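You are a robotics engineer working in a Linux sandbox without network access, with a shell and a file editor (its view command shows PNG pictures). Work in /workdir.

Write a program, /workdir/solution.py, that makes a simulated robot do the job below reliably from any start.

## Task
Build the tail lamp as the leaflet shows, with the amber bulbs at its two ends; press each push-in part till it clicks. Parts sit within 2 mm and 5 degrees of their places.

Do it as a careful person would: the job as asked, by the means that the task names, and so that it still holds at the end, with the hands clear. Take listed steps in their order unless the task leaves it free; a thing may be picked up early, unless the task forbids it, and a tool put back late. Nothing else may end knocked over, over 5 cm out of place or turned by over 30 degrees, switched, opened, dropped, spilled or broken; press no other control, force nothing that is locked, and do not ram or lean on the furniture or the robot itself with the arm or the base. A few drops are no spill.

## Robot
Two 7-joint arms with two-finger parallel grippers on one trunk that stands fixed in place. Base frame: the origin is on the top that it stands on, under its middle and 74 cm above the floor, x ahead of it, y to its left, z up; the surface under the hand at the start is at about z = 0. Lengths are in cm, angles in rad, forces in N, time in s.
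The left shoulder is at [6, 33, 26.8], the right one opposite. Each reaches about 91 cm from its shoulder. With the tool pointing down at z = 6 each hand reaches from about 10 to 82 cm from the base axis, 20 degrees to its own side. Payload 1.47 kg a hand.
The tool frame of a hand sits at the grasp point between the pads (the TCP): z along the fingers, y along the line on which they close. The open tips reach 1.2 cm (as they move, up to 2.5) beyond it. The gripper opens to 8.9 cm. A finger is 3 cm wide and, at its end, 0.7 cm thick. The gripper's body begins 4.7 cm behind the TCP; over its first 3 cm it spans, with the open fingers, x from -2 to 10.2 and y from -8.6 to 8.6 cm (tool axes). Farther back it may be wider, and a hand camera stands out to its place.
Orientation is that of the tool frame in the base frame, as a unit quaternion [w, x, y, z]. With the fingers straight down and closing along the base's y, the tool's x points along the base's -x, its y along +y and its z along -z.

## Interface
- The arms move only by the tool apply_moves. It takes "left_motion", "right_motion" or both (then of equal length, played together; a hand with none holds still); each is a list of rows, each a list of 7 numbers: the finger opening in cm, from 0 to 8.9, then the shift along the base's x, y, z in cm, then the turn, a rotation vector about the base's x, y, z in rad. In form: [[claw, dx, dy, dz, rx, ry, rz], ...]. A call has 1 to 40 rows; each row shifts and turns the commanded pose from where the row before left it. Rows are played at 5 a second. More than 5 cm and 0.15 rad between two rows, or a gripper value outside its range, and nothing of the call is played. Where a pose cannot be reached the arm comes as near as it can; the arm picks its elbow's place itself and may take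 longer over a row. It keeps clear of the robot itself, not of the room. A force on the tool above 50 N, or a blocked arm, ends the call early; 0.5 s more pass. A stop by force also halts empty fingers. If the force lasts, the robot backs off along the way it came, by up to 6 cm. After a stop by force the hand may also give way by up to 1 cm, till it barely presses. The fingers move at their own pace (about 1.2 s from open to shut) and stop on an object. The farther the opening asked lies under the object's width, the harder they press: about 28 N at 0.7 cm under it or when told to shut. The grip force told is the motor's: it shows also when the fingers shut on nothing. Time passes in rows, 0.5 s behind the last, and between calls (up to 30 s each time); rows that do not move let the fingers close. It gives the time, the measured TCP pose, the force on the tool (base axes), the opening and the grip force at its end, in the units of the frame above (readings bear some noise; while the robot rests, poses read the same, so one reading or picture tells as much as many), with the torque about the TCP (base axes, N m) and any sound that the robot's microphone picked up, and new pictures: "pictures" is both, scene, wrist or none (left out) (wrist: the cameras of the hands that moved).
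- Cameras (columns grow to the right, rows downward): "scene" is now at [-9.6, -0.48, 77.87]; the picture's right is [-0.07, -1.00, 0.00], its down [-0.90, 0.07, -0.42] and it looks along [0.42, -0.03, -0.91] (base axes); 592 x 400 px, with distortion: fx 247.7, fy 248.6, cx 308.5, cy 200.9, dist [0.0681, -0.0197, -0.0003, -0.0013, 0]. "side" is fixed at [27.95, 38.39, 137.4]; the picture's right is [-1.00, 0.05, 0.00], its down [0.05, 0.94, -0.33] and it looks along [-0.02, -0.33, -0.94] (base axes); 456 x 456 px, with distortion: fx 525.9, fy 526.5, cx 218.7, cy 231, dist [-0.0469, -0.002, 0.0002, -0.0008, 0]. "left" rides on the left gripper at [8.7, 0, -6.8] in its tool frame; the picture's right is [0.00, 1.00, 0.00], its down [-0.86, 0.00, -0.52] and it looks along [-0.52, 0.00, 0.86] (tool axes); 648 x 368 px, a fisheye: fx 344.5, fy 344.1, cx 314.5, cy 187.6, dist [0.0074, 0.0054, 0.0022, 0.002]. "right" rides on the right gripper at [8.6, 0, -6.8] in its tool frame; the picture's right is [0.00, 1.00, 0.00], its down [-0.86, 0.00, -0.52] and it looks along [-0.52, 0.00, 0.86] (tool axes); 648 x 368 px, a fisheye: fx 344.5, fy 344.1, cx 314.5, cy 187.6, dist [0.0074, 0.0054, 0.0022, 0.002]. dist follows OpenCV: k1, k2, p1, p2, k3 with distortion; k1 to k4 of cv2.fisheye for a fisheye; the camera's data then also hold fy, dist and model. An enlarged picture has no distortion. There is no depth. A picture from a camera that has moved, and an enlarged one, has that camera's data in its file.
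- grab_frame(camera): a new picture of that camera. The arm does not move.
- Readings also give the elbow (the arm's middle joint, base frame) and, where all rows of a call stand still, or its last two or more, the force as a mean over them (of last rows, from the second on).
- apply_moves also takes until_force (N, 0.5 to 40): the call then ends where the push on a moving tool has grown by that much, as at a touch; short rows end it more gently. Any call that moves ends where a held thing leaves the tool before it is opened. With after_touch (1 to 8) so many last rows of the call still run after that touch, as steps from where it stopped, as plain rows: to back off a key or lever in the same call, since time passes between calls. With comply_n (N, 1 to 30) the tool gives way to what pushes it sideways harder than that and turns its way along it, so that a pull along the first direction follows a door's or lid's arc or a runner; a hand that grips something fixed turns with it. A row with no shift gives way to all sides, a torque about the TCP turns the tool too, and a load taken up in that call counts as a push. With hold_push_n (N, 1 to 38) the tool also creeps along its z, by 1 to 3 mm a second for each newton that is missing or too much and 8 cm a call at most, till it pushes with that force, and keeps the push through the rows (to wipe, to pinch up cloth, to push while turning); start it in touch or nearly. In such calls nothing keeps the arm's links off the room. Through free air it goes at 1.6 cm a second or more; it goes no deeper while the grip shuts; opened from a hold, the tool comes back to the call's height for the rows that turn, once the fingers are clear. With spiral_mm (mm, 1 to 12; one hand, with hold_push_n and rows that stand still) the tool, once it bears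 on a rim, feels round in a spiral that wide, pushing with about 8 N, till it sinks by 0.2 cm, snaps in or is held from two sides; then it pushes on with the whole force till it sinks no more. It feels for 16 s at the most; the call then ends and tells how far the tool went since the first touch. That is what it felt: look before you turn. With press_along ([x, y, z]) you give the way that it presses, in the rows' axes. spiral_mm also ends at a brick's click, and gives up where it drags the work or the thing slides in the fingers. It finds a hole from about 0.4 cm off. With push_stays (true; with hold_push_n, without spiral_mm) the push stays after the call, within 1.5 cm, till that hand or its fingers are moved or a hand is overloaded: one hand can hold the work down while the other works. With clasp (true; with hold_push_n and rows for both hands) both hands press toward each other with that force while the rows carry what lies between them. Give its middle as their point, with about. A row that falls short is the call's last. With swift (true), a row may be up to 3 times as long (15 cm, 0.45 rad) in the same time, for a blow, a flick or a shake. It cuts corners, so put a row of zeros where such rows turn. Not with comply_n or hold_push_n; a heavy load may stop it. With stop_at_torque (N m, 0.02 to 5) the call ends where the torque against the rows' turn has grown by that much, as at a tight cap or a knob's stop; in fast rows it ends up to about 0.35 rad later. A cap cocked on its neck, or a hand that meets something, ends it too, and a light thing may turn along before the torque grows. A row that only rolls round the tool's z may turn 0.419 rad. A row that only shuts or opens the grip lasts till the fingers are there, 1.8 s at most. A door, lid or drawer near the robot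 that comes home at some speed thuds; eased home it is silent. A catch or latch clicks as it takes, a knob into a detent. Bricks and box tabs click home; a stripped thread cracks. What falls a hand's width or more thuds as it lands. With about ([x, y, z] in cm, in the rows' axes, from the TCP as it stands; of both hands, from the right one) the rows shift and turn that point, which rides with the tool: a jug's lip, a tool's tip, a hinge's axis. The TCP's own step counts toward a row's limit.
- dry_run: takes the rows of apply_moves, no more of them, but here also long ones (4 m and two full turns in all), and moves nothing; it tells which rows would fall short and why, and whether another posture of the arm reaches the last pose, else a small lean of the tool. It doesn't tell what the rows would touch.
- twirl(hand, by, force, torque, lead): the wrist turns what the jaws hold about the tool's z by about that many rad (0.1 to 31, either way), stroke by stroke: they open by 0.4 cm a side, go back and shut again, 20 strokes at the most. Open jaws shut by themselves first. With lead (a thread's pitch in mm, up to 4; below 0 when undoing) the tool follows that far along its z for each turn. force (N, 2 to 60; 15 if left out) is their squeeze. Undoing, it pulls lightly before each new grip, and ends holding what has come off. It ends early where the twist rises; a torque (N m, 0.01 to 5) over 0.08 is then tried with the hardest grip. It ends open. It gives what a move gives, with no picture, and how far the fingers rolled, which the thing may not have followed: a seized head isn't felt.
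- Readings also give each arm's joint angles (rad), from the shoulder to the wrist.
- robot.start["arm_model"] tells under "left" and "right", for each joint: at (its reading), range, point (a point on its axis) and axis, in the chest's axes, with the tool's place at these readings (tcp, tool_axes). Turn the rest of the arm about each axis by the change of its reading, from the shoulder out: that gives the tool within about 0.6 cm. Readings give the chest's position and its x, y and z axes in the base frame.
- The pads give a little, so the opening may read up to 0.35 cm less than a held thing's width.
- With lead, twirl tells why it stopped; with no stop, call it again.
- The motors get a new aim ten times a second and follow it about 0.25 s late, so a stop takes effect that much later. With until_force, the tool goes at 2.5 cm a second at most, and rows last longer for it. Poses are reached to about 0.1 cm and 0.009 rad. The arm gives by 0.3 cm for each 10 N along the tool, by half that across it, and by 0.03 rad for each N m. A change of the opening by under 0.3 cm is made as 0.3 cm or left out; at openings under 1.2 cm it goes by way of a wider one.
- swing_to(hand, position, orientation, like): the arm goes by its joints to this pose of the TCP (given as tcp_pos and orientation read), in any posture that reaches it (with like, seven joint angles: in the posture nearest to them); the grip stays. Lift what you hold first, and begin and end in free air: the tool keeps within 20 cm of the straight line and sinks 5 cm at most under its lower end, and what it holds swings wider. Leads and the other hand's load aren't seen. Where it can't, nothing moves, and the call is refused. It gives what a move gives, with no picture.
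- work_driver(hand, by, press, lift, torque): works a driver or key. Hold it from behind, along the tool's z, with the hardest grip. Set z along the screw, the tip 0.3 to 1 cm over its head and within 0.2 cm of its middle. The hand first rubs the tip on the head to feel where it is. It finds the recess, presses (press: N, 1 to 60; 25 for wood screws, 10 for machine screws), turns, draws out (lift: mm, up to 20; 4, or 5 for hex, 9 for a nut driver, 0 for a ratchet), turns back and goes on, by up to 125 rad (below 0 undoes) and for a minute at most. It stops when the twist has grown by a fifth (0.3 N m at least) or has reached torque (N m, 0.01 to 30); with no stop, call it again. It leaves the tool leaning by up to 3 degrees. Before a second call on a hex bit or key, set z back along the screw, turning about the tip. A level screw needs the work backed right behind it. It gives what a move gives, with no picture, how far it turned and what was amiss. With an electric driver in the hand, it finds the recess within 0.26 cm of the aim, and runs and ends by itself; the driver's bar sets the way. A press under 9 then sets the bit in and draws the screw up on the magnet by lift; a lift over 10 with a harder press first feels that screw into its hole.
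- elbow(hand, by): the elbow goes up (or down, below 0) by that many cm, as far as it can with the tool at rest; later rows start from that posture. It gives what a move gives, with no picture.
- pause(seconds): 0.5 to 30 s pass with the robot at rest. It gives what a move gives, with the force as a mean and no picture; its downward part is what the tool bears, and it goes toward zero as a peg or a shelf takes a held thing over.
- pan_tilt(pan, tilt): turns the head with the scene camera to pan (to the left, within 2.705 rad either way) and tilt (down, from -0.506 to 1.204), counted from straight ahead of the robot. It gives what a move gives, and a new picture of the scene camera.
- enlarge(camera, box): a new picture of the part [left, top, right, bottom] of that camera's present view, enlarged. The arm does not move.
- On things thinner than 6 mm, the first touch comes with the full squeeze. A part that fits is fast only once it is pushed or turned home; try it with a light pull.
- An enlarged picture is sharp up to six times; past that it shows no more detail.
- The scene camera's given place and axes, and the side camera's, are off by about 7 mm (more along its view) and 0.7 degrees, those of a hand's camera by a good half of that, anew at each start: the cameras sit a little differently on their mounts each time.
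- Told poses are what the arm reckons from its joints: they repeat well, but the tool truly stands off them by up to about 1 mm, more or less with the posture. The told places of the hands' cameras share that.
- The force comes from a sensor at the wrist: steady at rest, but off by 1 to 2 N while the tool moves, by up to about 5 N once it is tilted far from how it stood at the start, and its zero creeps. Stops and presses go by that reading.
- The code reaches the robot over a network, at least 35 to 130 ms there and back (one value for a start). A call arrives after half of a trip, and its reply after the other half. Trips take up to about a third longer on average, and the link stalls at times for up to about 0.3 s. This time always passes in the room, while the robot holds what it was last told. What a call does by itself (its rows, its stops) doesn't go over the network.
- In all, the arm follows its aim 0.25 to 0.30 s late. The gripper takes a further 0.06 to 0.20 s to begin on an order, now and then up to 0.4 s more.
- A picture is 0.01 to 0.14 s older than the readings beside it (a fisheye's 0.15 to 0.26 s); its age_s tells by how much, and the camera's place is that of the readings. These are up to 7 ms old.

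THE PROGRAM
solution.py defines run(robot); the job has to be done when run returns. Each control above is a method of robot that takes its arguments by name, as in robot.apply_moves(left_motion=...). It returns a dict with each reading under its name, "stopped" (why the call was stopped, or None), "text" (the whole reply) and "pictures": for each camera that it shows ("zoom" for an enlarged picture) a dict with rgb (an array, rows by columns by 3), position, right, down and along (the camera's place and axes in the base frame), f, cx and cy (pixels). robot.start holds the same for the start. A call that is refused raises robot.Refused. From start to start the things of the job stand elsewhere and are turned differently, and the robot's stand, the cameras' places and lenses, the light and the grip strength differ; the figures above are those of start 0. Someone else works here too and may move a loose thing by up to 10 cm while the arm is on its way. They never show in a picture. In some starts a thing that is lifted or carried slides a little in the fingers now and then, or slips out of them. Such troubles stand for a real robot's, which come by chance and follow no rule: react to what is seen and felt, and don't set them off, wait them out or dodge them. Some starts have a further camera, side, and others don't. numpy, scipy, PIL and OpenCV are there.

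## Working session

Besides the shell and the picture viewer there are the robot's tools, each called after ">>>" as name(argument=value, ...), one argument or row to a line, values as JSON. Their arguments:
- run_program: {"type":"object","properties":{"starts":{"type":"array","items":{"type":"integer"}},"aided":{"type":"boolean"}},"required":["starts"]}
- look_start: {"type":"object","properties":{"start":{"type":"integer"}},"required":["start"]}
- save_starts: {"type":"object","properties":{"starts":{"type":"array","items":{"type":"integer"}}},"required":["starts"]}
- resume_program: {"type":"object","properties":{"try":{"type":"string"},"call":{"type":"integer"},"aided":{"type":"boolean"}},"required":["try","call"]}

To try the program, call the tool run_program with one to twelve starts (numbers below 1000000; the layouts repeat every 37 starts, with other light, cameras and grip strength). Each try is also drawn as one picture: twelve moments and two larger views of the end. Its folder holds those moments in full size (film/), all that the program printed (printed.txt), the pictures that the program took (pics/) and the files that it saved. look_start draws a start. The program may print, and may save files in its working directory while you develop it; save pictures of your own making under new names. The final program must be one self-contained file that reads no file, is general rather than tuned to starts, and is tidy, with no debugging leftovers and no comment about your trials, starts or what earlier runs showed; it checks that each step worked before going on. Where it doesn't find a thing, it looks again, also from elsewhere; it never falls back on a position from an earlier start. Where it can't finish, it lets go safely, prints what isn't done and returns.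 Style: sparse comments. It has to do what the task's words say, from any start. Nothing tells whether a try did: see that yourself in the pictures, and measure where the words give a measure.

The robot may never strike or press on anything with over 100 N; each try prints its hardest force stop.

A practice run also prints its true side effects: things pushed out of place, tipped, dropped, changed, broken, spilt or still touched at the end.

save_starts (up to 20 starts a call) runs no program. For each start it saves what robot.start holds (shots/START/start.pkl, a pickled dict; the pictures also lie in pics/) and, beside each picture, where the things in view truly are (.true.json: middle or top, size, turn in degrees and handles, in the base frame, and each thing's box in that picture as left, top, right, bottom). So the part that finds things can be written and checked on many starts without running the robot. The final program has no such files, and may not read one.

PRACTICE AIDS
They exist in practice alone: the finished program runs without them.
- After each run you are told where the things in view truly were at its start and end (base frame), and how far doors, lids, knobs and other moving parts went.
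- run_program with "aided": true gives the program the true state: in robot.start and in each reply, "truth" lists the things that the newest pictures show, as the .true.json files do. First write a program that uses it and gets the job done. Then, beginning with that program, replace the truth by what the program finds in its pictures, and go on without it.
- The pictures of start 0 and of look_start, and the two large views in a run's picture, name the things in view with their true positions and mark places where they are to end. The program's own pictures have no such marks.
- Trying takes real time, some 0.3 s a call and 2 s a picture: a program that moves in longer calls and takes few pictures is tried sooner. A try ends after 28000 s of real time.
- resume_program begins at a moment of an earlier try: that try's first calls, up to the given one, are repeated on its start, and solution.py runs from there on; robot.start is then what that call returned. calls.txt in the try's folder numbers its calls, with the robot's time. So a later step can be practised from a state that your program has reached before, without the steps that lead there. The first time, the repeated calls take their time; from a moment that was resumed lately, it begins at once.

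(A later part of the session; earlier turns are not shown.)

View /workdir/runs/039_start240/film.png

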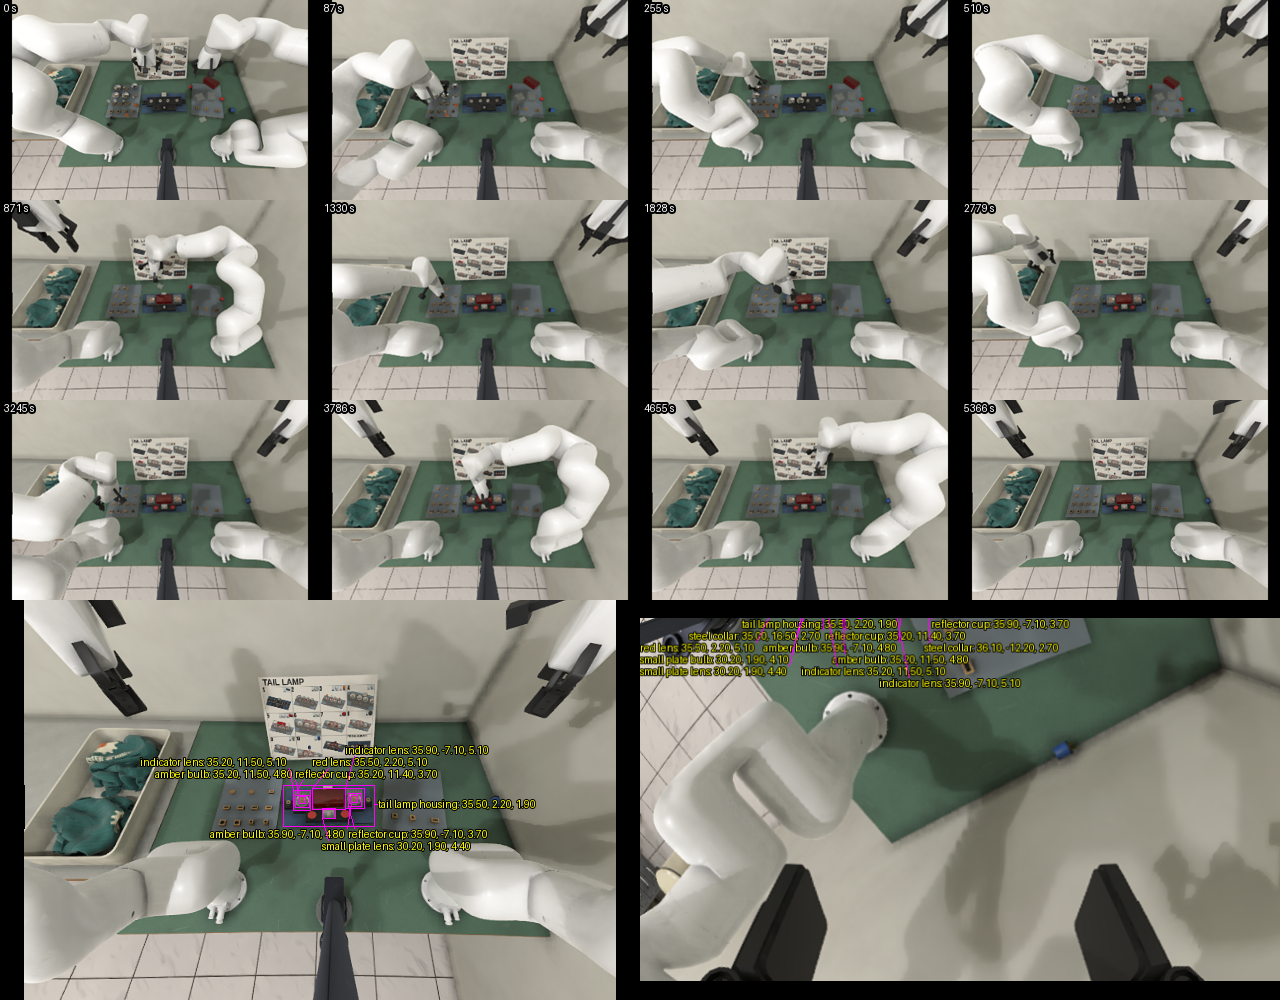

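View /workdir/runs/039_start245/film.png

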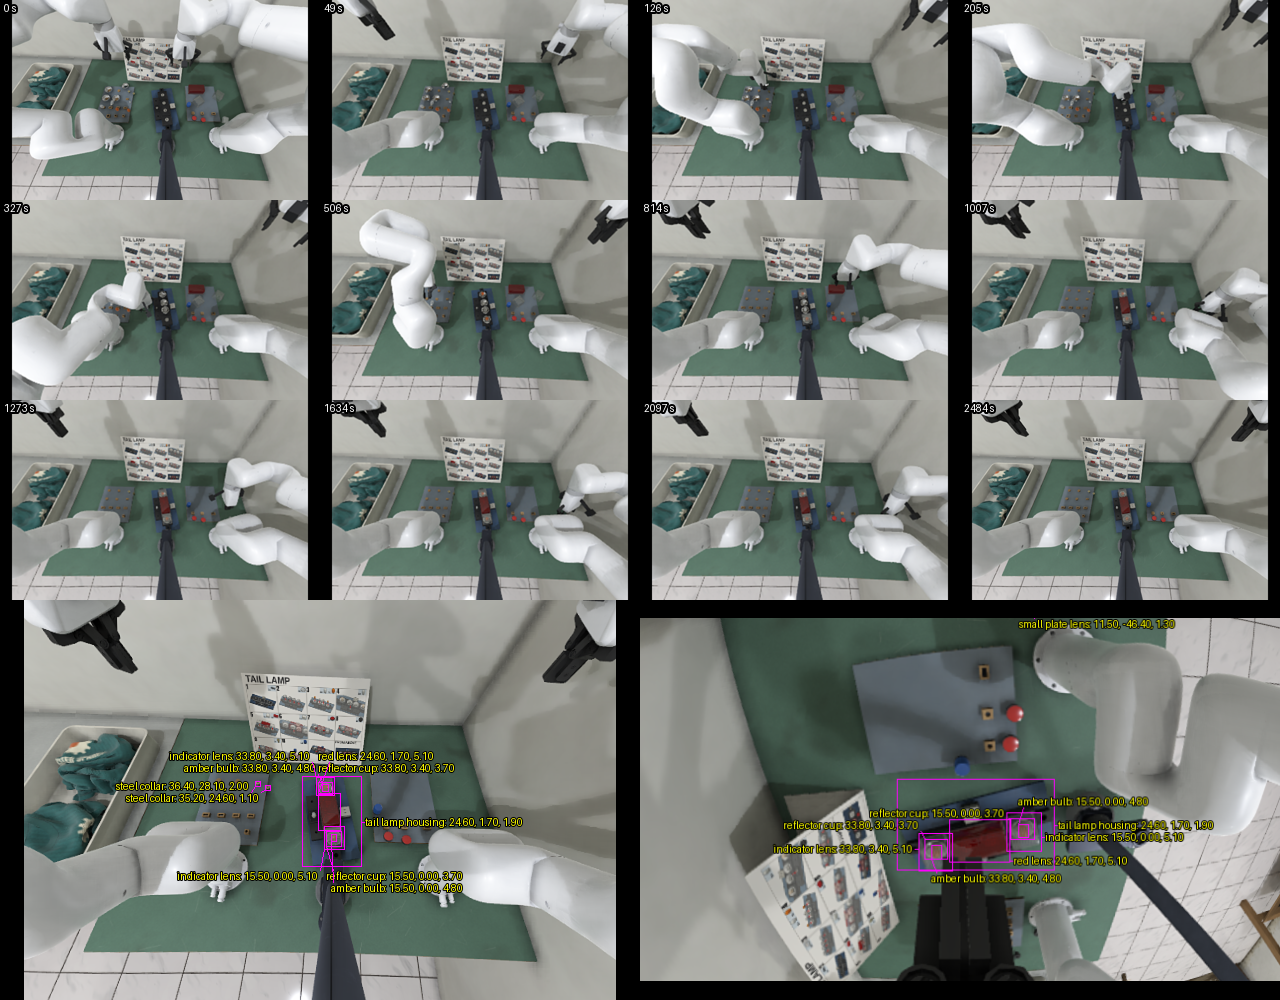

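```bash
cd /workdir && cat src/f_plan.py
```

```text
# ---------------------------------------------------------------- heights over the table, and grasps that keep clear of them

STEP, CORNER, CELLS = 0.15, np.array([0.0, -69.0]), (900, 500)
PLAN = np.stack(np.meshgrid(np.arange(CELLS[1]), np.arange(CELLS[0])), -1) * STEP + CORNER


def cell_of(points):
    return (np.asarray(points)[..., :2] - CORNER) / STEP


def patch_of(low, high):
    (i0, j0), (i1, j1) = np.clip([cell_of(low), cell_of(high) + 2], 0, CELLS[::-1]).astype(int)
    return np.s_[j0:j1, i0:i1], PLAN[j0:j1, i0:i1]


def widened(heights, by):
    return cv2.dilate(heights, cv2.getStructuringElement(cv2.MORPH_ELLIPSE, (2 * round(by / STEP) + 1,) * 2))


def carve(relief, views, middle, half):
    """Enters the trays and their wooden holders: what no view sees past."""
    patch, flat = patch_of(middle[:2] - half, middle[:2] + half)
    heights, viewers, below = 0, 0, None
    for z, top in ((0.75, TRAY_TOP), (1.5, 1.8), (1.9, 2.1), (2.6, 2.9)):
        solid, count = np.ones(flat.shape[:2]), 0
        for view in views:
            pixels = view.project(np.dstack([flat, np.full(flat.shape[:2], z)]))
            image = 1 - view.map(green) if top == TRAY_TOP else np.maximum(view.map(wood), ramp(view.map(light), 4.0, 3.7))
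            seen = view.sees(pixels)
            solid, count = np.minimum(solid, np.where(seen, sample(image, pixels), 1)), count + seen
        solid = cv2.morphologyEx(((solid > 0.5) & (count > 1)).astype(np.uint8), cv2.MORPH_OPEN, np.ones((3, 3)))
        if z > 2:  # The holders are flat-topped, so one that tapers here ends lower down.
            labels = cv2.connectedComponents(below)[1]
            solid *= (np.bincount(labels.ravel(), solid.ravel()) > 0.62 * np.bincount(labels.ravel()))[labels]
        heights, viewers, below = np.maximum(heights, top * solid), count if top == TRAY_TOP else viewers, solid
    relief[patch] = np.where(viewers > 2, heights, np.maximum(relief[patch], heights))


def stamp(heights, things):
    for shape, T in things:
        for solid in shape.solids:
            corners, planes = move(T, solid.corners), solid.planes @ inv(T)
            patch, flat = patch_of(corners.min(0), corners.max(0))
            up = planes[:, 2] > -1e-3
            levels = -(flat @ planes[:, :2].T + planes[:, 3]) / np.where(up, np.maximum(planes[:, 2], 1e-3), planes[:, 2])
            top, bottom = levels[..., up].min(-1), levels[..., ~up].max(-1)
            heights[patch] = np.maximum(heights[patch], np.where(top >= bottom, top, 0))
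    return heights


@cache
def finger_points(opening):
    edge = [(0.4, 0), (1.1, 0), (1.45, 0.15), (1.6, 0.5), (1.6, 1.2), (1.6, 2), (1.6, 3)]
    points = [(x, y, back) for x, back in edge for y in (0, 0.7)] + [(0.8, 1.25, back) for back in (0.7, 1.5, 2.4)]
    points += [(1.9, 0.3, 3.1), (1.9, 1.3, 3.1), (1.9, 2.2, 3.1), (0.5, 2.2, 3.1), (1.9, 3, 4.2), (0.5, 3, 4.2)]
    points += [(1.6, y, back) for y in (0.8, 2) for back in (3.7, 4.3, 4.9, 5.6, 6.4)]
    return np.array([(sx * x, sy * (opening / 2 + y), fingertip(opening) - back)
                     for x, y, back in points for sx in (-1, 1) for sy in (-1, 1)])


PALM = BALLS[LINK == 3]
PALM = (PALM[:, None, 1:4] + PALM[:, None, 5:] * unit(np.mgrid[-1:2, -1:2, -1:2].reshape(3, -1).T)).reshape(-1, 3)


def way_out(tools):
    """The steepest way up along the pads."""
    up, across = uphill(tools[..., :3, 3]), tools[..., :3, 1]
    return unit(up - across * (up * across).sum(-1, keepdims=True))


def gap_of_hand(tools, opening):
    fingers = [(0, s * (opening / 2 + out), fingertip(opening) - back, 1.0)
               for s in (-1, 1) for out, back in ((-0.2, 0.9), (0.05, 1.9))]
    hand = np.vstack([fingers, GUARD[GUARD[:, 0] == 3, 1:]])
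    return gap_to_robot(placed(tools, hand[:, :3]), hand[:, 3]).min(1)


def placed(tools, points):
    return points @ tools[:, :3, :3].transpose(0, 2, 1) + tools[:, None, :3, 3]


class Terrain:
    def __init__(self, heights, margin):
        self.heights = heights
        self.near, self.close, self.wide, self.far = (widened(heights, by) for by in (margin, 0.3, 0.45, 1.2))

    def cost(self, tools, *openings):
        """For each tool pose and the way to it: nothing where the hand is well clear, infinite where it touches."""
        flat, cost = tools.reshape(-1, 4, 4), np.full(tools.shape[:-2], np.inf)
        left = np.flatnonzero((flat[:, 2, 2] < -0.33) & (np.abs(flat[:, 2, 1]) < 0.65))
        fingers = np.vstack([finger_points(opening) for opening in openings])
        ends = fingers[fingers[:, 2] > fingers[:, 2].max() - 0.6]
        for points, heights, need in ((ends[::3], self.near, 0.14), (fingers, self.near, 0.14), (PALM, self.far, 0.5)):
            left = left[self.gap(flat[left], points, heights) > need]
        for back in (0, 1.2, 2.6):
            backed = poses(flat[left, :3, :3], flat[left, :3, 3] + back * way_out(flat[left]))
            left = left[(self.gap(backed, ends, self.near) > 0.14) & (gap_of_hand(backed, max(openings)) > 0)]
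        cramped = sum(ramp(self.gap(flat[left], fingers, heights), 0.35, 0) for heights in (self.close, self.wide))
        cost.flat[left] = 0.4 * cramped + 1.5 * flat[left, 2, 1] ** 2 + 3 * ramp(gap_of_hand(flat[left], max(openings)), 0.35, 0)
        return cost

    @staticmethod
    def gap(tools, points, heights):
        places = placed(tools, points)
        return (places[..., 2] - sample(heights, cell_of(places))).min(1)

    def space(self, room, level=0.1):
        """For each cell, how far the table is free all round it above that level."""
        x, y = np.moveaxis(PLAN, -1, 0)
        bare = (self.heights < level) & (x > 1) & (x < room.back - 3) & (y > room.right + 3) & (y < room.left - 2)
        return cv2.distanceTransform(bare.astype(np.uint8), cv2.DIST_L2, 5) * STEP

    def spots(self, room, side, near, need, count):
        """Middles of open stretches of the table that this arm reaches well."""
        space = self.space(room)
        radius = norm(PLAN - SHOULDER[side][:2])
        liking = np.minimum(space, need + 2) - 0.06 * norm(PLAN - near[:2]) - 0.4 * np.maximum(np.abs(radius - 40) - 14, 0)
        liking -= 3 * np.maximum(need - space, 0) + 0.3 * np.maximum(np.abs(PLAN[..., 0] - 36) - 12, 0)
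        found = []
        for _ in range(count):
            k = np.unravel_index(liking.argmax(), liking.shape)
            found.append(np.r_[PLAN[k], 0])
            liking[norm(PLAN - PLAN[k]) < 7] = -np.inf
        return found


def poses(R, position=(0, 0, 0)):
    T = np.zeros(R.shape[:-2] + (4, 4))
    T[..., :3, :3], T[..., :3, 3], T[..., 3, 3] = R, position, 1
    return T


def about_z(n, start=0.0):
    return poses(spin(2, start + np.arange(n) * TAU / n))


def depth_in_pad(points, tip):
    corner = np.stack([np.abs(points[..., 0]) - 1.0, points[..., 2] - tip + 0.5], -1)
    return 0.5 - norm(np.maximum(corner, 0)) - np.minimum(corner.max(-1), 0)


def hold_depth(part, opening):
    """How far the pads reach over the part that they hold."""
    kind = part.kind
    half = np.zeros(2) if kind.round else kind.half
    body = np.array(list(product(*np.linspace(np.r_[-half, kind.low], np.r_[half, kind.top], 9).T)))
    return depth_in_pad(move(part.pose, body), fingertip(opening)).max()


def grasps(part, pitches, makeshift):
    """For each pair of faces: their turns about the part's axis, their distance, and tool poses on them, the firmest first.

    A makeshift grasp takes a lying part between its ends, and one that stands on its head by the head."""
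    kind, headlong = part.kind, tilt(part.pose) > 2.6
    by_stem, endwise = kind.stem and headlong and not makeshift, makeshift and not headlong
    half, low, top = kind.stem if by_stem else (kind.half, kind.low, kind.top)
    if kind.round:
        turns = about_z(24, np.arctan2(part.pose[2, 1], part.pose[2, 0]))
        faces = [(turns, 2 * half[0], pose(Z * (low + top) / 2), 0.0, (top - low) / 2)]
    else:
        faces = [(about_z(2, k * TAU / 4), 2 * half[1 - k], pose(Z * (low + top) / 2), half[k], (top - low) / 2)
                 for k in (0, 1) if half[1 - k] < 3.8]
    if endwise:
        faces = [(turns, kind.height, pose(Z * kind.height / 2, turn(X * s * TAU / 4)), kind.end, kind.end) for s in (-1, 1)]
        pitches = np.array([-0.5, 0, 0.5]) + TAU / 4
    for turns, width, middle, across, long in faces:
        depths = (0.3, 0.4, 0.5, 0.6, 0.72, 0.85, 1.0, 1.15, 1.3, 1.5) if kind.round else (1.0, 1.4, 1.8, 2.2, 2.8, 3.4)
        depths = [depth for depth in depths if by_stem or depth >= kind.bite]
        pitch, depth, aside = (a.ravel() for a in np.meshgrid(pitches, depths, np.arange(-1.6, 1.7, 0.2)))
        tip, R = fingertip(width), DOWN @ spin(1, pitch)
        beyond = depth - long * np.abs(np.cos(pitch)) - across * np.abs(np.sin(pitch))
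        origin = -np.einsum("nij,nj->ni", R, np.c_[aside, 0 * aside, tip - beyond])
        face = np.array([(x, 0, z) for x in np.unique(np.linspace(-across, across, 15)) for z in np.linspace(-long, long, 15)])
        firm = ramp(depth_in_pad((face - origin[:, None]) @ R, tip), 0, 0.3).mean(1) * 2 * long * max(across, 1)
        if by_stem or part.sheathed:  # Under the fingers is the head, or a holder that the head hides.
            bar = Z * (long if by_stem else -long - 0.06) + np.outer(np.linspace(-1, 1, 15), 1.1 * X)
            firm *= depth_in_pad((bar - origin[:, None]) @ R, tip).max(1) < 0
        cost = 0.6 / (firm + 0.1) + 0.25 * aside ** 2 + 1.5 * np.minimum(wrap(pitch - kind.pitch) ** 2, 1) * (not endwise)
        order = np.argsort(cost)
        order = order[firm[order] > 0.12 + 0.18 * endwise]
        yield turns, width, middle @ poses(R[order], origin[order]), cost[order]


def resting(kind, spot, slope):
    """Poses in which the part lies on the spot at that slope, its y level."""
    found = []
    for R in [turn(Y * s) for s in {slope, -slope}]:
        corners = (kind.shape.corners - kind.shape.middle) @ R.T
        found.append(pose(spot - Z * corners[:, 2].min()) @ about_z(12) @ pose(-R @ kind.shape.middle, R))
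    return np.concatenate(found)


class Planner:
    """Chooses tool poses for one arm that are clear of the terrain and within its reach."""

    def __init__(self, arm, terrain, margin=0.6):
        self.arm, self.terrain, self.margin, self.known = arm, terrain, margin, {}

    def reach(self, T):
        key = (*np.round(T[:3, 3]), *np.round(T[:3, :3].ravel(), 2))
            errors = [difference(T, other) for other in self.arm.shunned]
            shunned = sum(np.exp(-(norm(e[:3]) / 2.5) ** 2 - (norm(e[3:]) / 0.5) ** 2) for e in errors)
            over = self.arm.above(shifted(T, 2.5 * way_out(T)), 1.0)
            self.known[key] = 0.08 * self.arm.posture(over, T, margin=self.margin)[1] + 1.5 * shunned

    def taking(self, tools, width):
        key = hash(tools.tobytes())
            lean = np.arccos(np.clip(-tools[..., 2, 2], -1, 1))
            self.known[key] = self.terrain.cost(tools, width, width + 0.7) + 0.8 * lean ** 2

    def place(self, tools, width, extra=0.0):
        """The cost and the number of the best of these tool poses, or None."""
        costs, best = self.terrain.cost(tools, width, width + 0.6) + extra, (np.inf, None)
        for k in np.argsort(costs):
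            if costs[k] >= best[0]:
                break
            best = min(best, (costs[k] + self.reach(tools[k]), k), key=lambda b: b[0])
        return best if np.isfinite(best[0]) else None

    def carry(self, part, ends, pitches, keyed=False, makeshift=False):
        """A grasp that serves where the part lies and at one of the ends: its cost, the tool on the part, the width, the end."""
        plans = []
        for turns, width, styles, costs in grasps(part, pitches, makeshift):
            goals = ends @ turns if keyed else ends
            for first in range(0, len(styles), 60):
                chunk = styles[first:first + 60]
                picks = (part.pose @ turns)[:, None] @ chunk
                taking = self.taking(picks, width)
                usable = np.flatnonzero(np.isfinite(taking).any(0))
                if not len(usable):
                    continue
                puts = goals[:, None] @ chunk[usable]
                putting = self.terrain.cost(puts, width, width + 0.6)
                total = taking[:, usable, None].transpose(1, 0, 2) + putting.T[:, None] + costs[first + usable, None, None]
                if keyed:
                    total[:, np.subtract.outer(*[np.arange(len(turns))] * 2) % (len(turns) // 2) > 0] = np.inf
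                plan, finite = (np.inf,), np.argwhere(np.isfinite(total))
                for s, a, b in finite[np.argsort(total[np.isfinite(total)])]:
                    if total[s, a, b] + 0.2 >= plan[0]:
                        break
                    cost = total[s, a, b] + self.reach(picks[a, usable[s]])
                    if cost < plan[0] and cost + self.reach(puts[b, s]) < plan[0]:
                        plan = (cost + self.reach(puts[b, s]), turns[a] @ chunk[usable[s]], width, goals[b] @ inv(turns[a]))
                if len(plan) > 1:
                    plans.append(plan)
                if plans and min(p[0] for p in plans) < costs[min(first + 60, len(costs) - 1)] + 1.2:
                    break
        return min(plans, key=lambda p: p[0], default=None)

    def direct(self, part, seat):
        """A grasp with which the part goes straight to its seat: all the way in if that can be, else far enough to be let go."""
        kind, plans = part.kind, []
        ends = seat if kind.marks else seat @ about_z(24)
        slant = min(kind.slant + 10 * max(part.tries - 3, 0), 50)
        for short, penalty in ((-0.2, 0), (0.25 * kind.depth, 0.6)):
            plan = self.carry(part, pose(Z * short) @ ends, np.radians(np.arange(-slant, slant + 1, 10)), bool(kind.marks))
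            if plan:
                plans.append((plan[0] + penalty, *plan[1:]))
        return min(plans, key=lambda p: p[0], default=None)

    def escapes(self, part):
        """The steps by which a part can slide toward the open, each with the room that it gains."""
        corners = move(part.pose, part.kind.shape.corners)
        space = np.minimum(self.terrain.space(self.arm.cell.room, corners[:, 2].min() + 0.35), 4)
        for way in ring(1, 0, n=24):
            path = np.outer(np.arange(0, 3.1, 0.25), way)
            places = corners + path[:, None]
            sunk = np.maximum(sample(self.terrain.heights, cell_of(places)) - places[..., 2] - 0.2, 0).mean(1)
            room = np.minimum(sample(space, cell_of(places)), gap_to_robot(places + 3 * Z, 0)).mean(1)
            gains = room - 20 * np.maximum.accumulate(sunk)
            k = 3 + gains[3:].argmax()
            if gains[k] > gains[0] - 0.1:
                yield path[k], gains[k] - gains[0] + self.arm.cell.random.uniform(0, 0.2)

    def shove(self, part, terrain_with_part):
        """Where the shut fingers are set, beside a part or on it, and the step that takes it toward the open."""
        corners, choices = move(part.pose, part.kind.shape.corners), []
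        crest = corners[corners[:, 2] > part.top - 0.04].mean(0)
        foot = np.r_[part.middle[:2], corners[:, 2].min() + 0.3]
        for step, gain in self.escapes(part):
            way = unit(step)
            for quarter, lean in product(about_z(4)[:, :3, :3], [0 * Z, *ring(0.35, 0, n=8), *ring(0.62, 0, n=8)]):
                R = turn(lean) @ quarter @ np.c_[way, np.cross(Z, way), Z] @ DOWN
                tips = finger_points(0) @ R.T
                lowest = np.r_[tips[tips[:, 2] < tips[:, 2].min() + 0.2, :2].mean(0), tips[:, 2].min()]
                choices.append((pose(crest - lowest, R), way * min(norm(step), 2), 0.8 + 2 * norm(lean) - 2 * gain, True))
                ahead = (foot + tips - lowest)[:, None] - corners[::3]
                meeting = (np.abs(ahead @ np.cross(Z, way)) < 0.45) & (ahead[..., 2] < 0)
                if meeting.any():
                    behind = foot - way * ((ahead[meeting] @ way).max() + 0.5)
                    choices.append((pose(behind - lowest, R), step + 0.6 * way, norm(lean) - 2 * gain, False))
        if not choices:
            return None
        tools, pushes, costs, on_top = map(np.array, zip(*choices))
        costs += sum(self.terrain.cost(poses(tools[:, :3, :3], tools[:, :3, 3] + share * pushes), 0) for share in (0.3, 0.65, 1))
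        plan = self.place(tools, 0, costs + np.where(on_top, 0, terrain_with_part.cost(tools, 0)) + 4)
        return plan and (plan[0], tools[plan[1]], pushes[plan[1]], on_top[plan[1]])

    def viewpoints(self, target, distance, count, aim=Z, slant=0.0):
        """Postures from which the hand's camera has the target in the direction aim, from as many sides as may be."""
        arm, choices = self.arm, []
        inward = unit(min((place - target for place in SHOULDER.values()), key=norm) * (1, 1, 0))
        for lean, bearing in ((0, 0), (0.3, 0), (-0.3, 0), (0.55, 0), (0.4, 1.3), (0.4, -1.3)):
            leaning = turn(turn(Z * bearing) @ np.cross(inward, Z) * lean)
            for R in about_z(12):
                camera = leaning @ R[:3, :3] @ DOWN @ turn(Y * -slant) @ CAMERA[:3, :3]
                way = camera @ aim
                if way[2] < -0.35:
                    T = pose(target - distance * way, camera) @ inv(CAMERA)
                    T = shifted(T, way / way[2] * (arm.above(T, 0.4)[2, 3] - T[2, 3]))
                    sight = target - np.outer(np.linspace(2, 14, 25), way)
                    blind = (sample(self.terrain.heights, cell_of(sight)) > sight[:, 2]).any()
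                    choices.append([T, way, 0.3 * abs(lean) + 0.4 * blind, None])
        enough = 1.9 * np.arcsin(np.sin(0.54 + slant) * np.sin(np.pi / max(count, 3)))
        chosen = []
        while choices and len(chosen) < count:
            apart = [min([enough] + [np.arccos(min(c[1] @ d[1], 1)) for d in chosen]) - c[2] for c in choices]
            turned = [0 if chosen else 0.05 * norm(rotvec(c[0][:3, :3] @ arm.tool[:3, :3].T)) for c in choices]
            choice = choices.pop(int(np.argmax(np.subtract(apart, turned))))
            if choice[3] is not None:
                chosen.append(choice)
                continue
            choice[3], cost = arm.posture(choice[0], margin=0.5)
            if choice[3] is not None and arm.gaps(choice[3], True).min() > 0.2:
                choice[2] += 0.03 * cost
                choices.append(choice)
        return sorted((c[3] for c in chosen), key=lambda q: q[6] * -np.sign(arm.joints[6]))
```

```bash
cd /workdir && cat src/b_kin.py; cat src/d_find.py
```

```text
# ---------------------------------------------------------------- the arms and the room

SHOULDER = {"left": np.array([6, 33, 26.8]), "right": np.array([6, -33, 26.8])}
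SIGNS = {"left": np.array([-1, 1, -1, 1, -1, 1, -1.0]), "right": np.ones(7)}
UPPER, FORE, WRIST, HAND = np.array([[5.25, 0, 29.3], [-7.75, 0, 34.25], [-7.6, 0, 9.7], [0, 0, 14.98]])
LOWEST = np.array([-2.1, -1.4, -2.1, 0.1, -2.0, -0.4, -3.05])
HIGHEST = np.array([2.1, 1.7, 2.1, 3.02, 2.0, 2.45, 3.05])
WAITING = np.array([0, -0.6, 0, 1.6, 0, 2.14, 0])
REACHING = np.array([0, -0.1, 0, 1.8, 0, 1.44, 0])
FLANGE = np.diag([-1.0, -1, 1])
DOWN = np.diag([-1.0, 1, -1])
CAMERA = pose((8.66, 0, -6.78), turn(Y * -0.544) @ turn(Z * TAU / 4))
OPEN = 8.9
# Balls that cover an arm: link, place on it, radius toward the walls, radius toward the table and the other arm.
BALLS = np.array([
    (0, 0, 0, 10, 10.5, 5), (0, 0, 0, 20, 10, 5), (0, 5.25, 0, 29.3, 12, 8),
    (1, -7.75, 0, 8, 11, 7), (1, -7.75, 0, 17, 7.5, 5), (1, -7.75, 0, 26, 8, 5),
    (2, 0, 0, 0, 9, 6), (2, -7.6, 0, 0, 7, 5), (2, -7.6, 0, 7, 4.5, 4.2),
    (3, 0, 0, -13, 4.5, 4.2), (3, 0, 2.2, -8.5, 3.8, 3.6), (3, 0, -2.2, -8.5, 3.8, 3.6),
    (3, 0, 6, -4.5, 2.6, 2.2), (3, 0, -6, -4.5, 2.6, 2.2), (3, -4, 0, -8.8, 2.6, 2.4), (3, -4, 0, -11.2, 2.6, 2.4),
    (3, 9.3, 0, -7.8, 2.6, 2.4), (3, 5.8, 0, -10.7, 2, 1.8)])
LINK = BALLS[:, 0].astype(int)
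# Balls by which the robot keeps clear of itself: on the wrist and hand (link, place, radius), and fixed (place, radius).
GUARD = np.array([
    (2, 0, 0, 0, 5), (2, -7.6, 0, 0, 5), (2, -7.6, 0, 7, 4.2), (3, 0, 0, -13, 4.2), (3, 0, 0, -9, 3.9), (3, -2.1, 0, -10, 3.8),
    (3, 0, 5.7, -5.8, 1.3), (3, 0, -5.7, -5.8, 1.3), (3, 8.6, 0, -8.4, 2.2), (3, 5.8, 0, -10.7, 1.8)])
FEET = np.array([(7.65, 33, 5.8, 7.8), (7.65, -33, 5.8, 7.8), (0.5, 0, 3.75, 5.7)])
BODY = np.vstack([FEET, [(x, y, z, r) for y in (33, -33) for x, z, r in ((7.1, 15, 6.4), (6, 21, 6.5), (6, 27, 8.3))]])


def spin(axis, angles):
    c, s = np.cos(angles), np.sin(angles)
    R = np.zeros(np.shape(angles) + (3, 3))
    i, j = (axis + 1) % 3, (axis + 2) % 3
    R[..., axis, axis], R[..., i, i], R[..., j, j], R[..., j, i], R[..., i, j] = 1, c, c, s, -s
    return R


def links(side, q):
    """Origins and axes of the upper arm, forearm, wrist and tool for each row of joint angles."""
    q = np.atleast_2d(q) * SIGNS[side]
    upper = spin(2, q[:, 0]) @ spin(1, q[:, 1]) @ spin(2, q[:, 2])
    fore = upper @ spin(1, q[:, 3])
    wrist = fore @ spin(2, q[:, 4]) @ spin(1, q[:, 5])
    tool = wrist @ spin(2, q[:, 6]) @ FLANGE
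    steps = np.stack([0 * upper[:, 0] + SHOULDER[side], upper @ UPPER, fore @ FORE, wrist @ WRIST + tool @ HAND], 1)
    return steps.cumsum(1), np.stack([upper, fore, wrist, tool], 1)


def balls(frames, table=BALLS):
    (origins, axes), link = frames, table[:, 0].astype(int)
    return origins[:, link] + np.einsum("nbij,bj->nbi", axes[:, link], table[:, 1:4])


def gap_to_robot(points, radius):
    x, y, z = np.moveaxis(points, -1, 0)
    trunk = np.hypot(x + 0.12 * z, y) - np.where(z > 62, 9, 3.3)
    return np.minimum(trunk, (norm(points[..., None, :] - BODY[:, :3]) - BODY[:, 3]).min(-1)) - radius


def uphill(places):
    """The way up from these places, for each cm of height: it leans away from the robot's bulging feet."""
    out = (places[..., None, :] - FEET[:, :3]) * (1, 1, 0)
    return Z + (unit(out) * np.clip((FEET[:, 3] + 3.7 - norm(out)) / 7, 0, 0.5)[..., None]).sum(-2)


def postures(side, T, n=120):
    """All joint angles that put the tool at T, one family for each angle of the last joint."""
    q7 = np.linspace(-2.95, 2.95, n)
    wrist = T[:3, :3] @ FLANGE @ spin(2, -q7)
    reach = T[:3, 3] - T[:3, :3] @ HAND - wrist @ WRIST - SHOULDER[side]
    bend = ((reach ** 2).sum(1) - UPPER @ UPPER - FORE @ FORE) / (2 * norm(UPPER) * norm(FORE))
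    q4 = np.arccos(np.clip(bend, -1, 1)) + np.arctan2(UPPER[0], UPPER[2]) - np.arctan2(FORE[0], FORE[2])
    in_fore, in_wrist = spin(1, -q4) @ UPPER + FORE, np.einsum("nji,nj->ni", wrist, reach)
    sine = -in_wrist[:, 1] / np.minimum(in_fore[:, 0], -1e-6)
    valid = (np.abs(bend) < 1) & (np.abs(sine) < 1)
    found = []
    for q5 in (np.arcsin(np.clip(sine, -1, 1)), wrap(np.pi - np.arcsin(np.clip(sine, -1, 1)))):
        q6 = wrap(np.arctan2(in_fore[:, 0] * np.cos(q5), in_fore[:, 2]) - np.arctan2(in_wrist[:, 0], in_wrist[:, 2]))
        R = wrist @ spin(1, -q6) @ spin(2, -q5) @ spin(1, -q4)
        for s in (1, -1):
            shoulder = (np.arctan2(s * R[:, 1, 2], s * R[:, 0, 2]), s * np.arccos(np.clip(R[:, 2, 2], -1, 1)),
                        np.arctan2(s * R[:, 2, 1], -s * R[:, 2, 0]))
            found.append(np.stack([*shoulder, q4, q5, q6, q7], 1)[valid])
    q = np.vstack(found) * SIGNS[side]
    return q[((q > LOWEST + 0.06) & (q < HIGHEST - 0.06)).all(1)]


class Room:
    """What the arms must keep off: the table, two walls and the leaflet."""

    def __init__(self):
        self.right, self.back, self.left = -46.0, 60.0, 48.0
        self.leaflet, self.half = pose((49, 5, 0)), 35.0

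    def gap(self, points, radius):
        x, y, z = np.moveaxis(points, -1, 0)
        behind, aside, _ = np.moveaxis(move(inv(self.leaflet), points), -1, 0)
        outside = np.stack([z * 0.515 - behind * 0.857, np.abs(aside) - self.half, z - 26])
        leaflet = np.where(outside.max(0) > 0, norm(np.moveaxis(np.maximum(outside, 0), 0, -1)), outside.max(0))
        shelf = np.maximum(self.left + 2 - y, z - 16)
        return np.min([y - self.right, self.back - x, leaflet, shelf, z], axis=0) - radius


# ---------------------------------------------------------------- finding parts

TRAY_TOP = 0.9


def attitudes(kind):
    """Turns that sample every way in which the kind can lie."""
    found = []
    for slope in np.radians((0, 20, 40, 60, 76, 90, 110, 135, 160, 180) if kind.round else (0, 14, 35, 62, 90)):
        n = max(1, int((20 if kind.round else 18) * np.sin(slope) ** 0.7))
        for bearing in np.arange(n) * TAU / n:
            lean = turn(slope * np.array([np.cos(bearing), np.sin(bearing), 0]))
            yaws = [0] if kind.round else np.arange(12) * TAU / 24
            found += [lean @ turn(Z * yaw) for yaw in yaws]
    return np.array(found)


def blobs(views, kind, middle, half, count, top=4.4):
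    """Places at which the views agree on a patch of the kind's colour and size."""
    size = min(kind.half.mean(), 2.5)
    step, found = max(0.2, size / 5), []
    for z in np.arange(0.5 * size, top, max(0.5, size / 2)):
        shown = []
        for view in views:
            plans = [plan_of(view, view.map(cue), middle, half, z, step) for _, cue in kind.colours]
            grid, _, seen = plans[0]
            plan, weight = np.max([p[1] for p in plans], axis=0) * seen, seen.astype(np.float32)
            inner, outer = (blur(plan, s * size / step) / (blur(weight, s * size / step) + 0.02) for s in (0.45, 1.3))
            shown.append(np.where(seen, np.sqrt(np.maximum(inner - outer, 0)), np.nan))
        score = (np.nansum(shown, 0) / (np.isfinite(shown).sum(0) + 0.7)).astype(np.float32)
        peaks = (score >= cv2.dilate(score, np.ones((5, 5)))) & (score > 0.1)
        found += zip(score[peaks], map(tuple, grid[peaks]))
    places = []
    for _, place in sorted(found, reverse=True):
        if len(places) < count and all(norm(np.subtract(place, p) * (1, 1, 0.4)) > 1.1 * size + 0.3 for p in places):
            places.append(place)
    return np.array(places).reshape(-1, 3)


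def band(images):
    n = images.shape[-1]
    fine, wide = (np.exp(-0.5 * (np.subtract.outer(np.arange(n), np.arange(n)) / s) ** 2, dtype=np.float32) for s in (0.9, 3.0))
    fine, wide = fine / fine.sum(1, keepdims=True), wide / wide.sum(1, keepdims=True)
    return fine @ images @ fine.T - wide @ images @ wide.T


def likeness(view, kind, turns, place, offsets):
    """How well the view's colours match the kind, for each turn of it and each offset of its middle from place."""
    size, slack, fill = 40, 10, 13
    zoom = fill / kind.shape.radius / view.scale(place)
    origin = view.project(place)
    ticks = (np.arange(size + 2 * slack) - (size - 1) / 2 - slack) / zoom
    pixels = origin + np.stack(np.meshgrid(ticks, ticks), -1)
    seen = view.sees(pixels).astype(np.float32)
    share = seen[20:-20, 20:-20].mean()
    if share < 0.5:
        return 0, 0
    match, energy = 0, 1e-6
    for shape, cue in kind.colours:
        patch = sample(blur(view.map(cue), 0.4 / zoom) if zoom < 0.7 else view.map(cue), pixels)
        patch = band(np.where(seen > 0, patch, np.median(patch[seen > 0]))) * seen
        masks = np.zeros((len(turns), size, size), np.uint8)
        spots = [place + np.einsum("nij,kj->nki", turns, s.corners - kind.shape.middle) for s in shape.solids]
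        clouds = [(view.project(p) - origin) * zoom * 0.97 + (size - 1) / 2 for p in spots]
        far = np.argsort([-norm(p.mean(1) - view.eye) for p in spots], axis=0)
        for n, mask in enumerate(masks):
            for k in far[:, n]:
                paint(mask, [clouds[k][n]], int(shape.solids[k].drawn))
        masks = band(masks.astype(np.float32)).reshape(len(turns), -1)
        windows = np.lib.stride_tricks.sliding_window_view(patch, (size, size)).reshape(-1, size * size)
        match, energy = match + masks @ windows.T, energy + (masks ** 2).sum(1)
    i, j = np.round((view.project(place + offsets) - origin) * zoom).astype(int).clip(-slack, slack).T + slack
    return (match / np.sqrt(energy * np.median(energy))[:, None])[:, j * (2 * slack + 1) + i], share


def guesses(views, kind, place, count):
    """The likeliest poses of a part of this kind near that place."""
    turns, r = attitudes(kind), kind.shape.radius
    steps = np.linspace(-0.54, 0.54, 13) * r
    offsets = np.stack(np.meshgrid(steps, steps, steps[::2] * 1.3), -1).reshape(-1, 3)
    found = [likeness(view, kind, turns, place, offsets) for view in views]
    if sum(share for _, share in found) < min(1.5, 0.7 * len(views)):
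        return []
    score = sum(np.tanh(1.3 * s) for s, _ in found) / (sum(share for _, share in found) + 0.3)
    bottom = (turns[:, 2] @ (kind.shape.corners - kind.shape.middle).T).min(1)[:, None] + place[2] + offsets[:, 2]
    score = score * ramp(bottom, -0.5 - 0.2 * r, -0.2) * (1 + 0.02 * turns[:, 2, 2:])
    chosen = []
    for n in np.argsort(-score.max(1)):
        if all(turns[n, :, 2] @ T[:3, 2] < 0.85 for _, T in chosen):
            chosen.append((score[n].max(), pose(place + offsets[score[n].argmax()] - turns[n] @ kind.shape.middle, turns[n])))
            if len(chosen) == count:
                break
    return [(s, T) for s, T in chosen if s > 0.75 * chosen[0][0]]


def coarseness(views, T):
    """The width of a pixel at the part, in cm."""
    return 1 / np.mean([view.scale(T[:3, 3]) for view in views])


def settle(views, kind, T, rough=True):
    """Fits a part to the views, and tells how well its outline shows there."""
    r, pixel = kind.shape.radius, coarseness(views, T)
    twist = 1e-4 if kind.round else 0.2
    if rough:
        reaches = [share * r + 2 * pixel for share in (0.14, 0.08, 0.04)]
        T = fit(views, kind.colours, T, (0.3 * r,) * 3 + (0.25, 0.25, twist), reaches)
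    reaches = (0.06 + 1.5 * pixel, 0.03 + 1.5 * pixel)
    T = fit(views, kind.looks, T, (0.2, 0.2, 0.2, 0.1, 0.1, twist / 2), reaches, swell=kind.swell)
    sunk = ramp(move(T, kind.shape.corners)[:, 2].min(), -0.7, -0.3)
    return Part(kind, T, sunk * agreement(views, kind.looks, T, 0.04 + pixel))


def best_twin(views, part):
    """Of the poses with one outline, takes the one at which the ribs, the wedge or the blades show."""
    kind, within = part.kind, 0.02 + coarseness(views, part.pose)
    poses = [part.pose @ twin for twin in kind.twins]
    if not kind.round:
        poses = [fit(views, kind.colours, T, (0.2, 0.2, 0.2, 0.03, 0.03, 0.03), (0.3, 0.15)) for T in poses]
        poses = [fit(views, kind.colours + kind.marks, T, (0.1, 0.1, 0.1, 0.02, 0.02, 0.02), (0.15, 0.1)) for T in poses]
    scores = np.array([sum(agreement(views, [mark], T, within) for mark in kind.marks) for T in poses])
    if kind.round:
        scores = np.convolve(np.r_[scores[-1], scores, scores[0]], (0.25, 0.5, 0.25), "valid")
    else:
        scores += [0.04 * T[2, 2] for T in poses]
    part.pose = poses[scores.argmax()]
    if not kind.round:
        part.pose = fit(views, kind.looks, part.pose, (0.2, 0.2, 0.2, 0.05, 0.05, 0.05), (0.3, 0.2, 0.1, 0.06), swell=kind.swell)
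    return scores.max()


def laid_flat(part):
    """The poses in which a box rests on the tray, on each of its faces, with its most level edge as it is."""
    shape, edge = part.kind.shape, part.pose[:3, np.abs(part.pose[2, :3]).argmin()]
    for axes in permutations(range(3)):
        R = turn(Z * np.arctan2(edge[1], edge[0])) @ np.eye(3)[:, axes]
        R[:, 0] *= np.linalg.det(R)
        yield pose(np.r_[(part.middle - R @ shape.middle)[:2], TRAY_TOP - (shape.corners @ R[2]).min()], R)


def find(views, kind, places, known, housing, hints=()):
    """Parts of this kind at these places that are none of the known ones, the clearest first."""
    starts = [g for place in places for g in guesses(views, kind, place, 3)]
    best = max([s for s, _ in starts], default=0)
    starts = [(s, T, True) for s, T in starts] + [(0.95 * best, T, rough) for T in hints for rough in (True, False)]
    fits = [(np.sqrt(s), settle(views, kind, T, rough)) for s, T, rough in starts
            if s > max(0.4 * best, 0.08) and not any(Part(kind, T).overlaps(other) for other in known)]
    found = []
    for weight, part in sorted(fits, key=lambda f: -f[0] * f[1].score):
        buried = any(s.depth(move(inv(housing), part.middle[None]))[0] > 0.3 for s in HOUSING.solids)
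        if buried or any(part.overlaps(other) for other in known + found):
            continue
        if not kind.round and part.score > 0.25:
            part = max([part] + [settle(views, kind, T) for T in laid_flat(part)], key=lambda p: p.score)
        found.append(Part(kind, part.pose, weight * part.score))
    return sorted(found, key=lambda p: -p.score)


def fit_marks(view, tool, part, thorough):
    """Fits a held round part together with its wedge or blades, which show how it is turned and whether it leans."""
    kind, starts = part.kind, []
    about = part.pose @ pose(Z * (kind.low + kind.top) / 2, turn(Z * Part(kind, inv(tool) @ part.pose).yaw))
    if thorough:
        leans = [about @ pose(R=turn(X * lean)) @ inv(about) @ part.pose for lean in (-0.06, 0, 0.06)]
        starts = [T @ twin for T in leans for twin in kind.twins[::2]]
        starts.sort(key=lambda T: -agreement([view], kind.marks, T, 0.07))
    spread, reaches = (0.04, 0.03, 0.04, 0.05, 0.02, 0.15), (0.12, 0.08, 0.05, 0.03)
    fits = [fit([view], kind.looks + kind.marks, T, spread, reaches, about, 0.01, 0.01) for T in [part.pose] + starts[:8]]
    scores = [sum(agreement([view], [mark], T, 0.03) for mark in kind.marks) for T in fits]
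    return fits[np.argmax(scores)] if max(scores) > 0.3 else part.pose


def find_held(view, arm, thorough):
    """Fits the part that an arm holds; it can only have slid along the pads or turned between them.

    Unless thorough, the part is kept as it is where the view does not speak against that."""
    tool, part, kind = arm.tool, arm.part, arm.part.kind
    waist = move(part.pose, Z * (kind.low + kind.top) / 2)
    about = tool @ pose(np.clip(waist, (-1.2, 0, -1), (1.2, 0, fingertip(arm.span) - 0.3)))

    def attempt(step, spread, reaches):
        """The pose fitted from a start that far off, how well it shows, and how likely that makes it."""
        T = nudged(about, np.array(step, float)) @ inv(about) @ tool @ part.pose
        if len(reaches) > 3:
            T = fit([view], kind.colours, T, spread, reaches, about, 0.02, 0.03)
        T = fit([view], kind.looks, T, spread, reaches[-3:], about, 0.02, 0.03)
        score, moved = agreement([view], kind.looks, T, 0.06), inv(about) @ T @ inv(tool @ part.pose) @ about
        return T, score, score - 0.5 * abs(moved[0, 3]) - 0.15 * abs(rotvec(moved[:3, :3])[1])

    still, slid = (0.06, 0.05, 0.08, 0.01, 0.05 if kind.round else 0.02, 0.01), (0.1, 0.05, 0.5, 0.01, 0.15, 0.01)
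    T, score, _ = attempt(REST, still, (0.2, 0.1, 0.07))
    others = [attempt(REST, slid, (0.6, 0.35, 0.2, 0.1, 0.07))]
    if score < max(0.8 * part.score, 0.56):
        starts = [(x, z, 0) for x in (-0.35, 0, 0.35) for z in (-0.4, 0, 0.4, 0.8, 1.2, 1.6)]
        starts += [(0, z, pitch) for z in (0, 0.6) for pitch in (-0.35, 0.35, -0.8, 0.8)]
        others += [attempt((x, 0, z, 0, pitch, 0), slid, (0.4, 0.25, 0.12, 0.07)) for x, z, pitch in starts]
    better = max(others, key=lambda found: found[2])
    slipped = better[2] > score + 0.13
    found = Part(kind, *better[:2]) if slipped else Part(kind, T, score)
    if kind.round and kind.marks:
        T = fit_marks(view, tool, found, thorough)
        found.pose, slipped = T, slipped or abs(heading(inv(found.pose) @ T)) > 0.04
    if not thorough and not slipped:
        return part
    found.pose = inv(tool) @ found.pose
    return found
```

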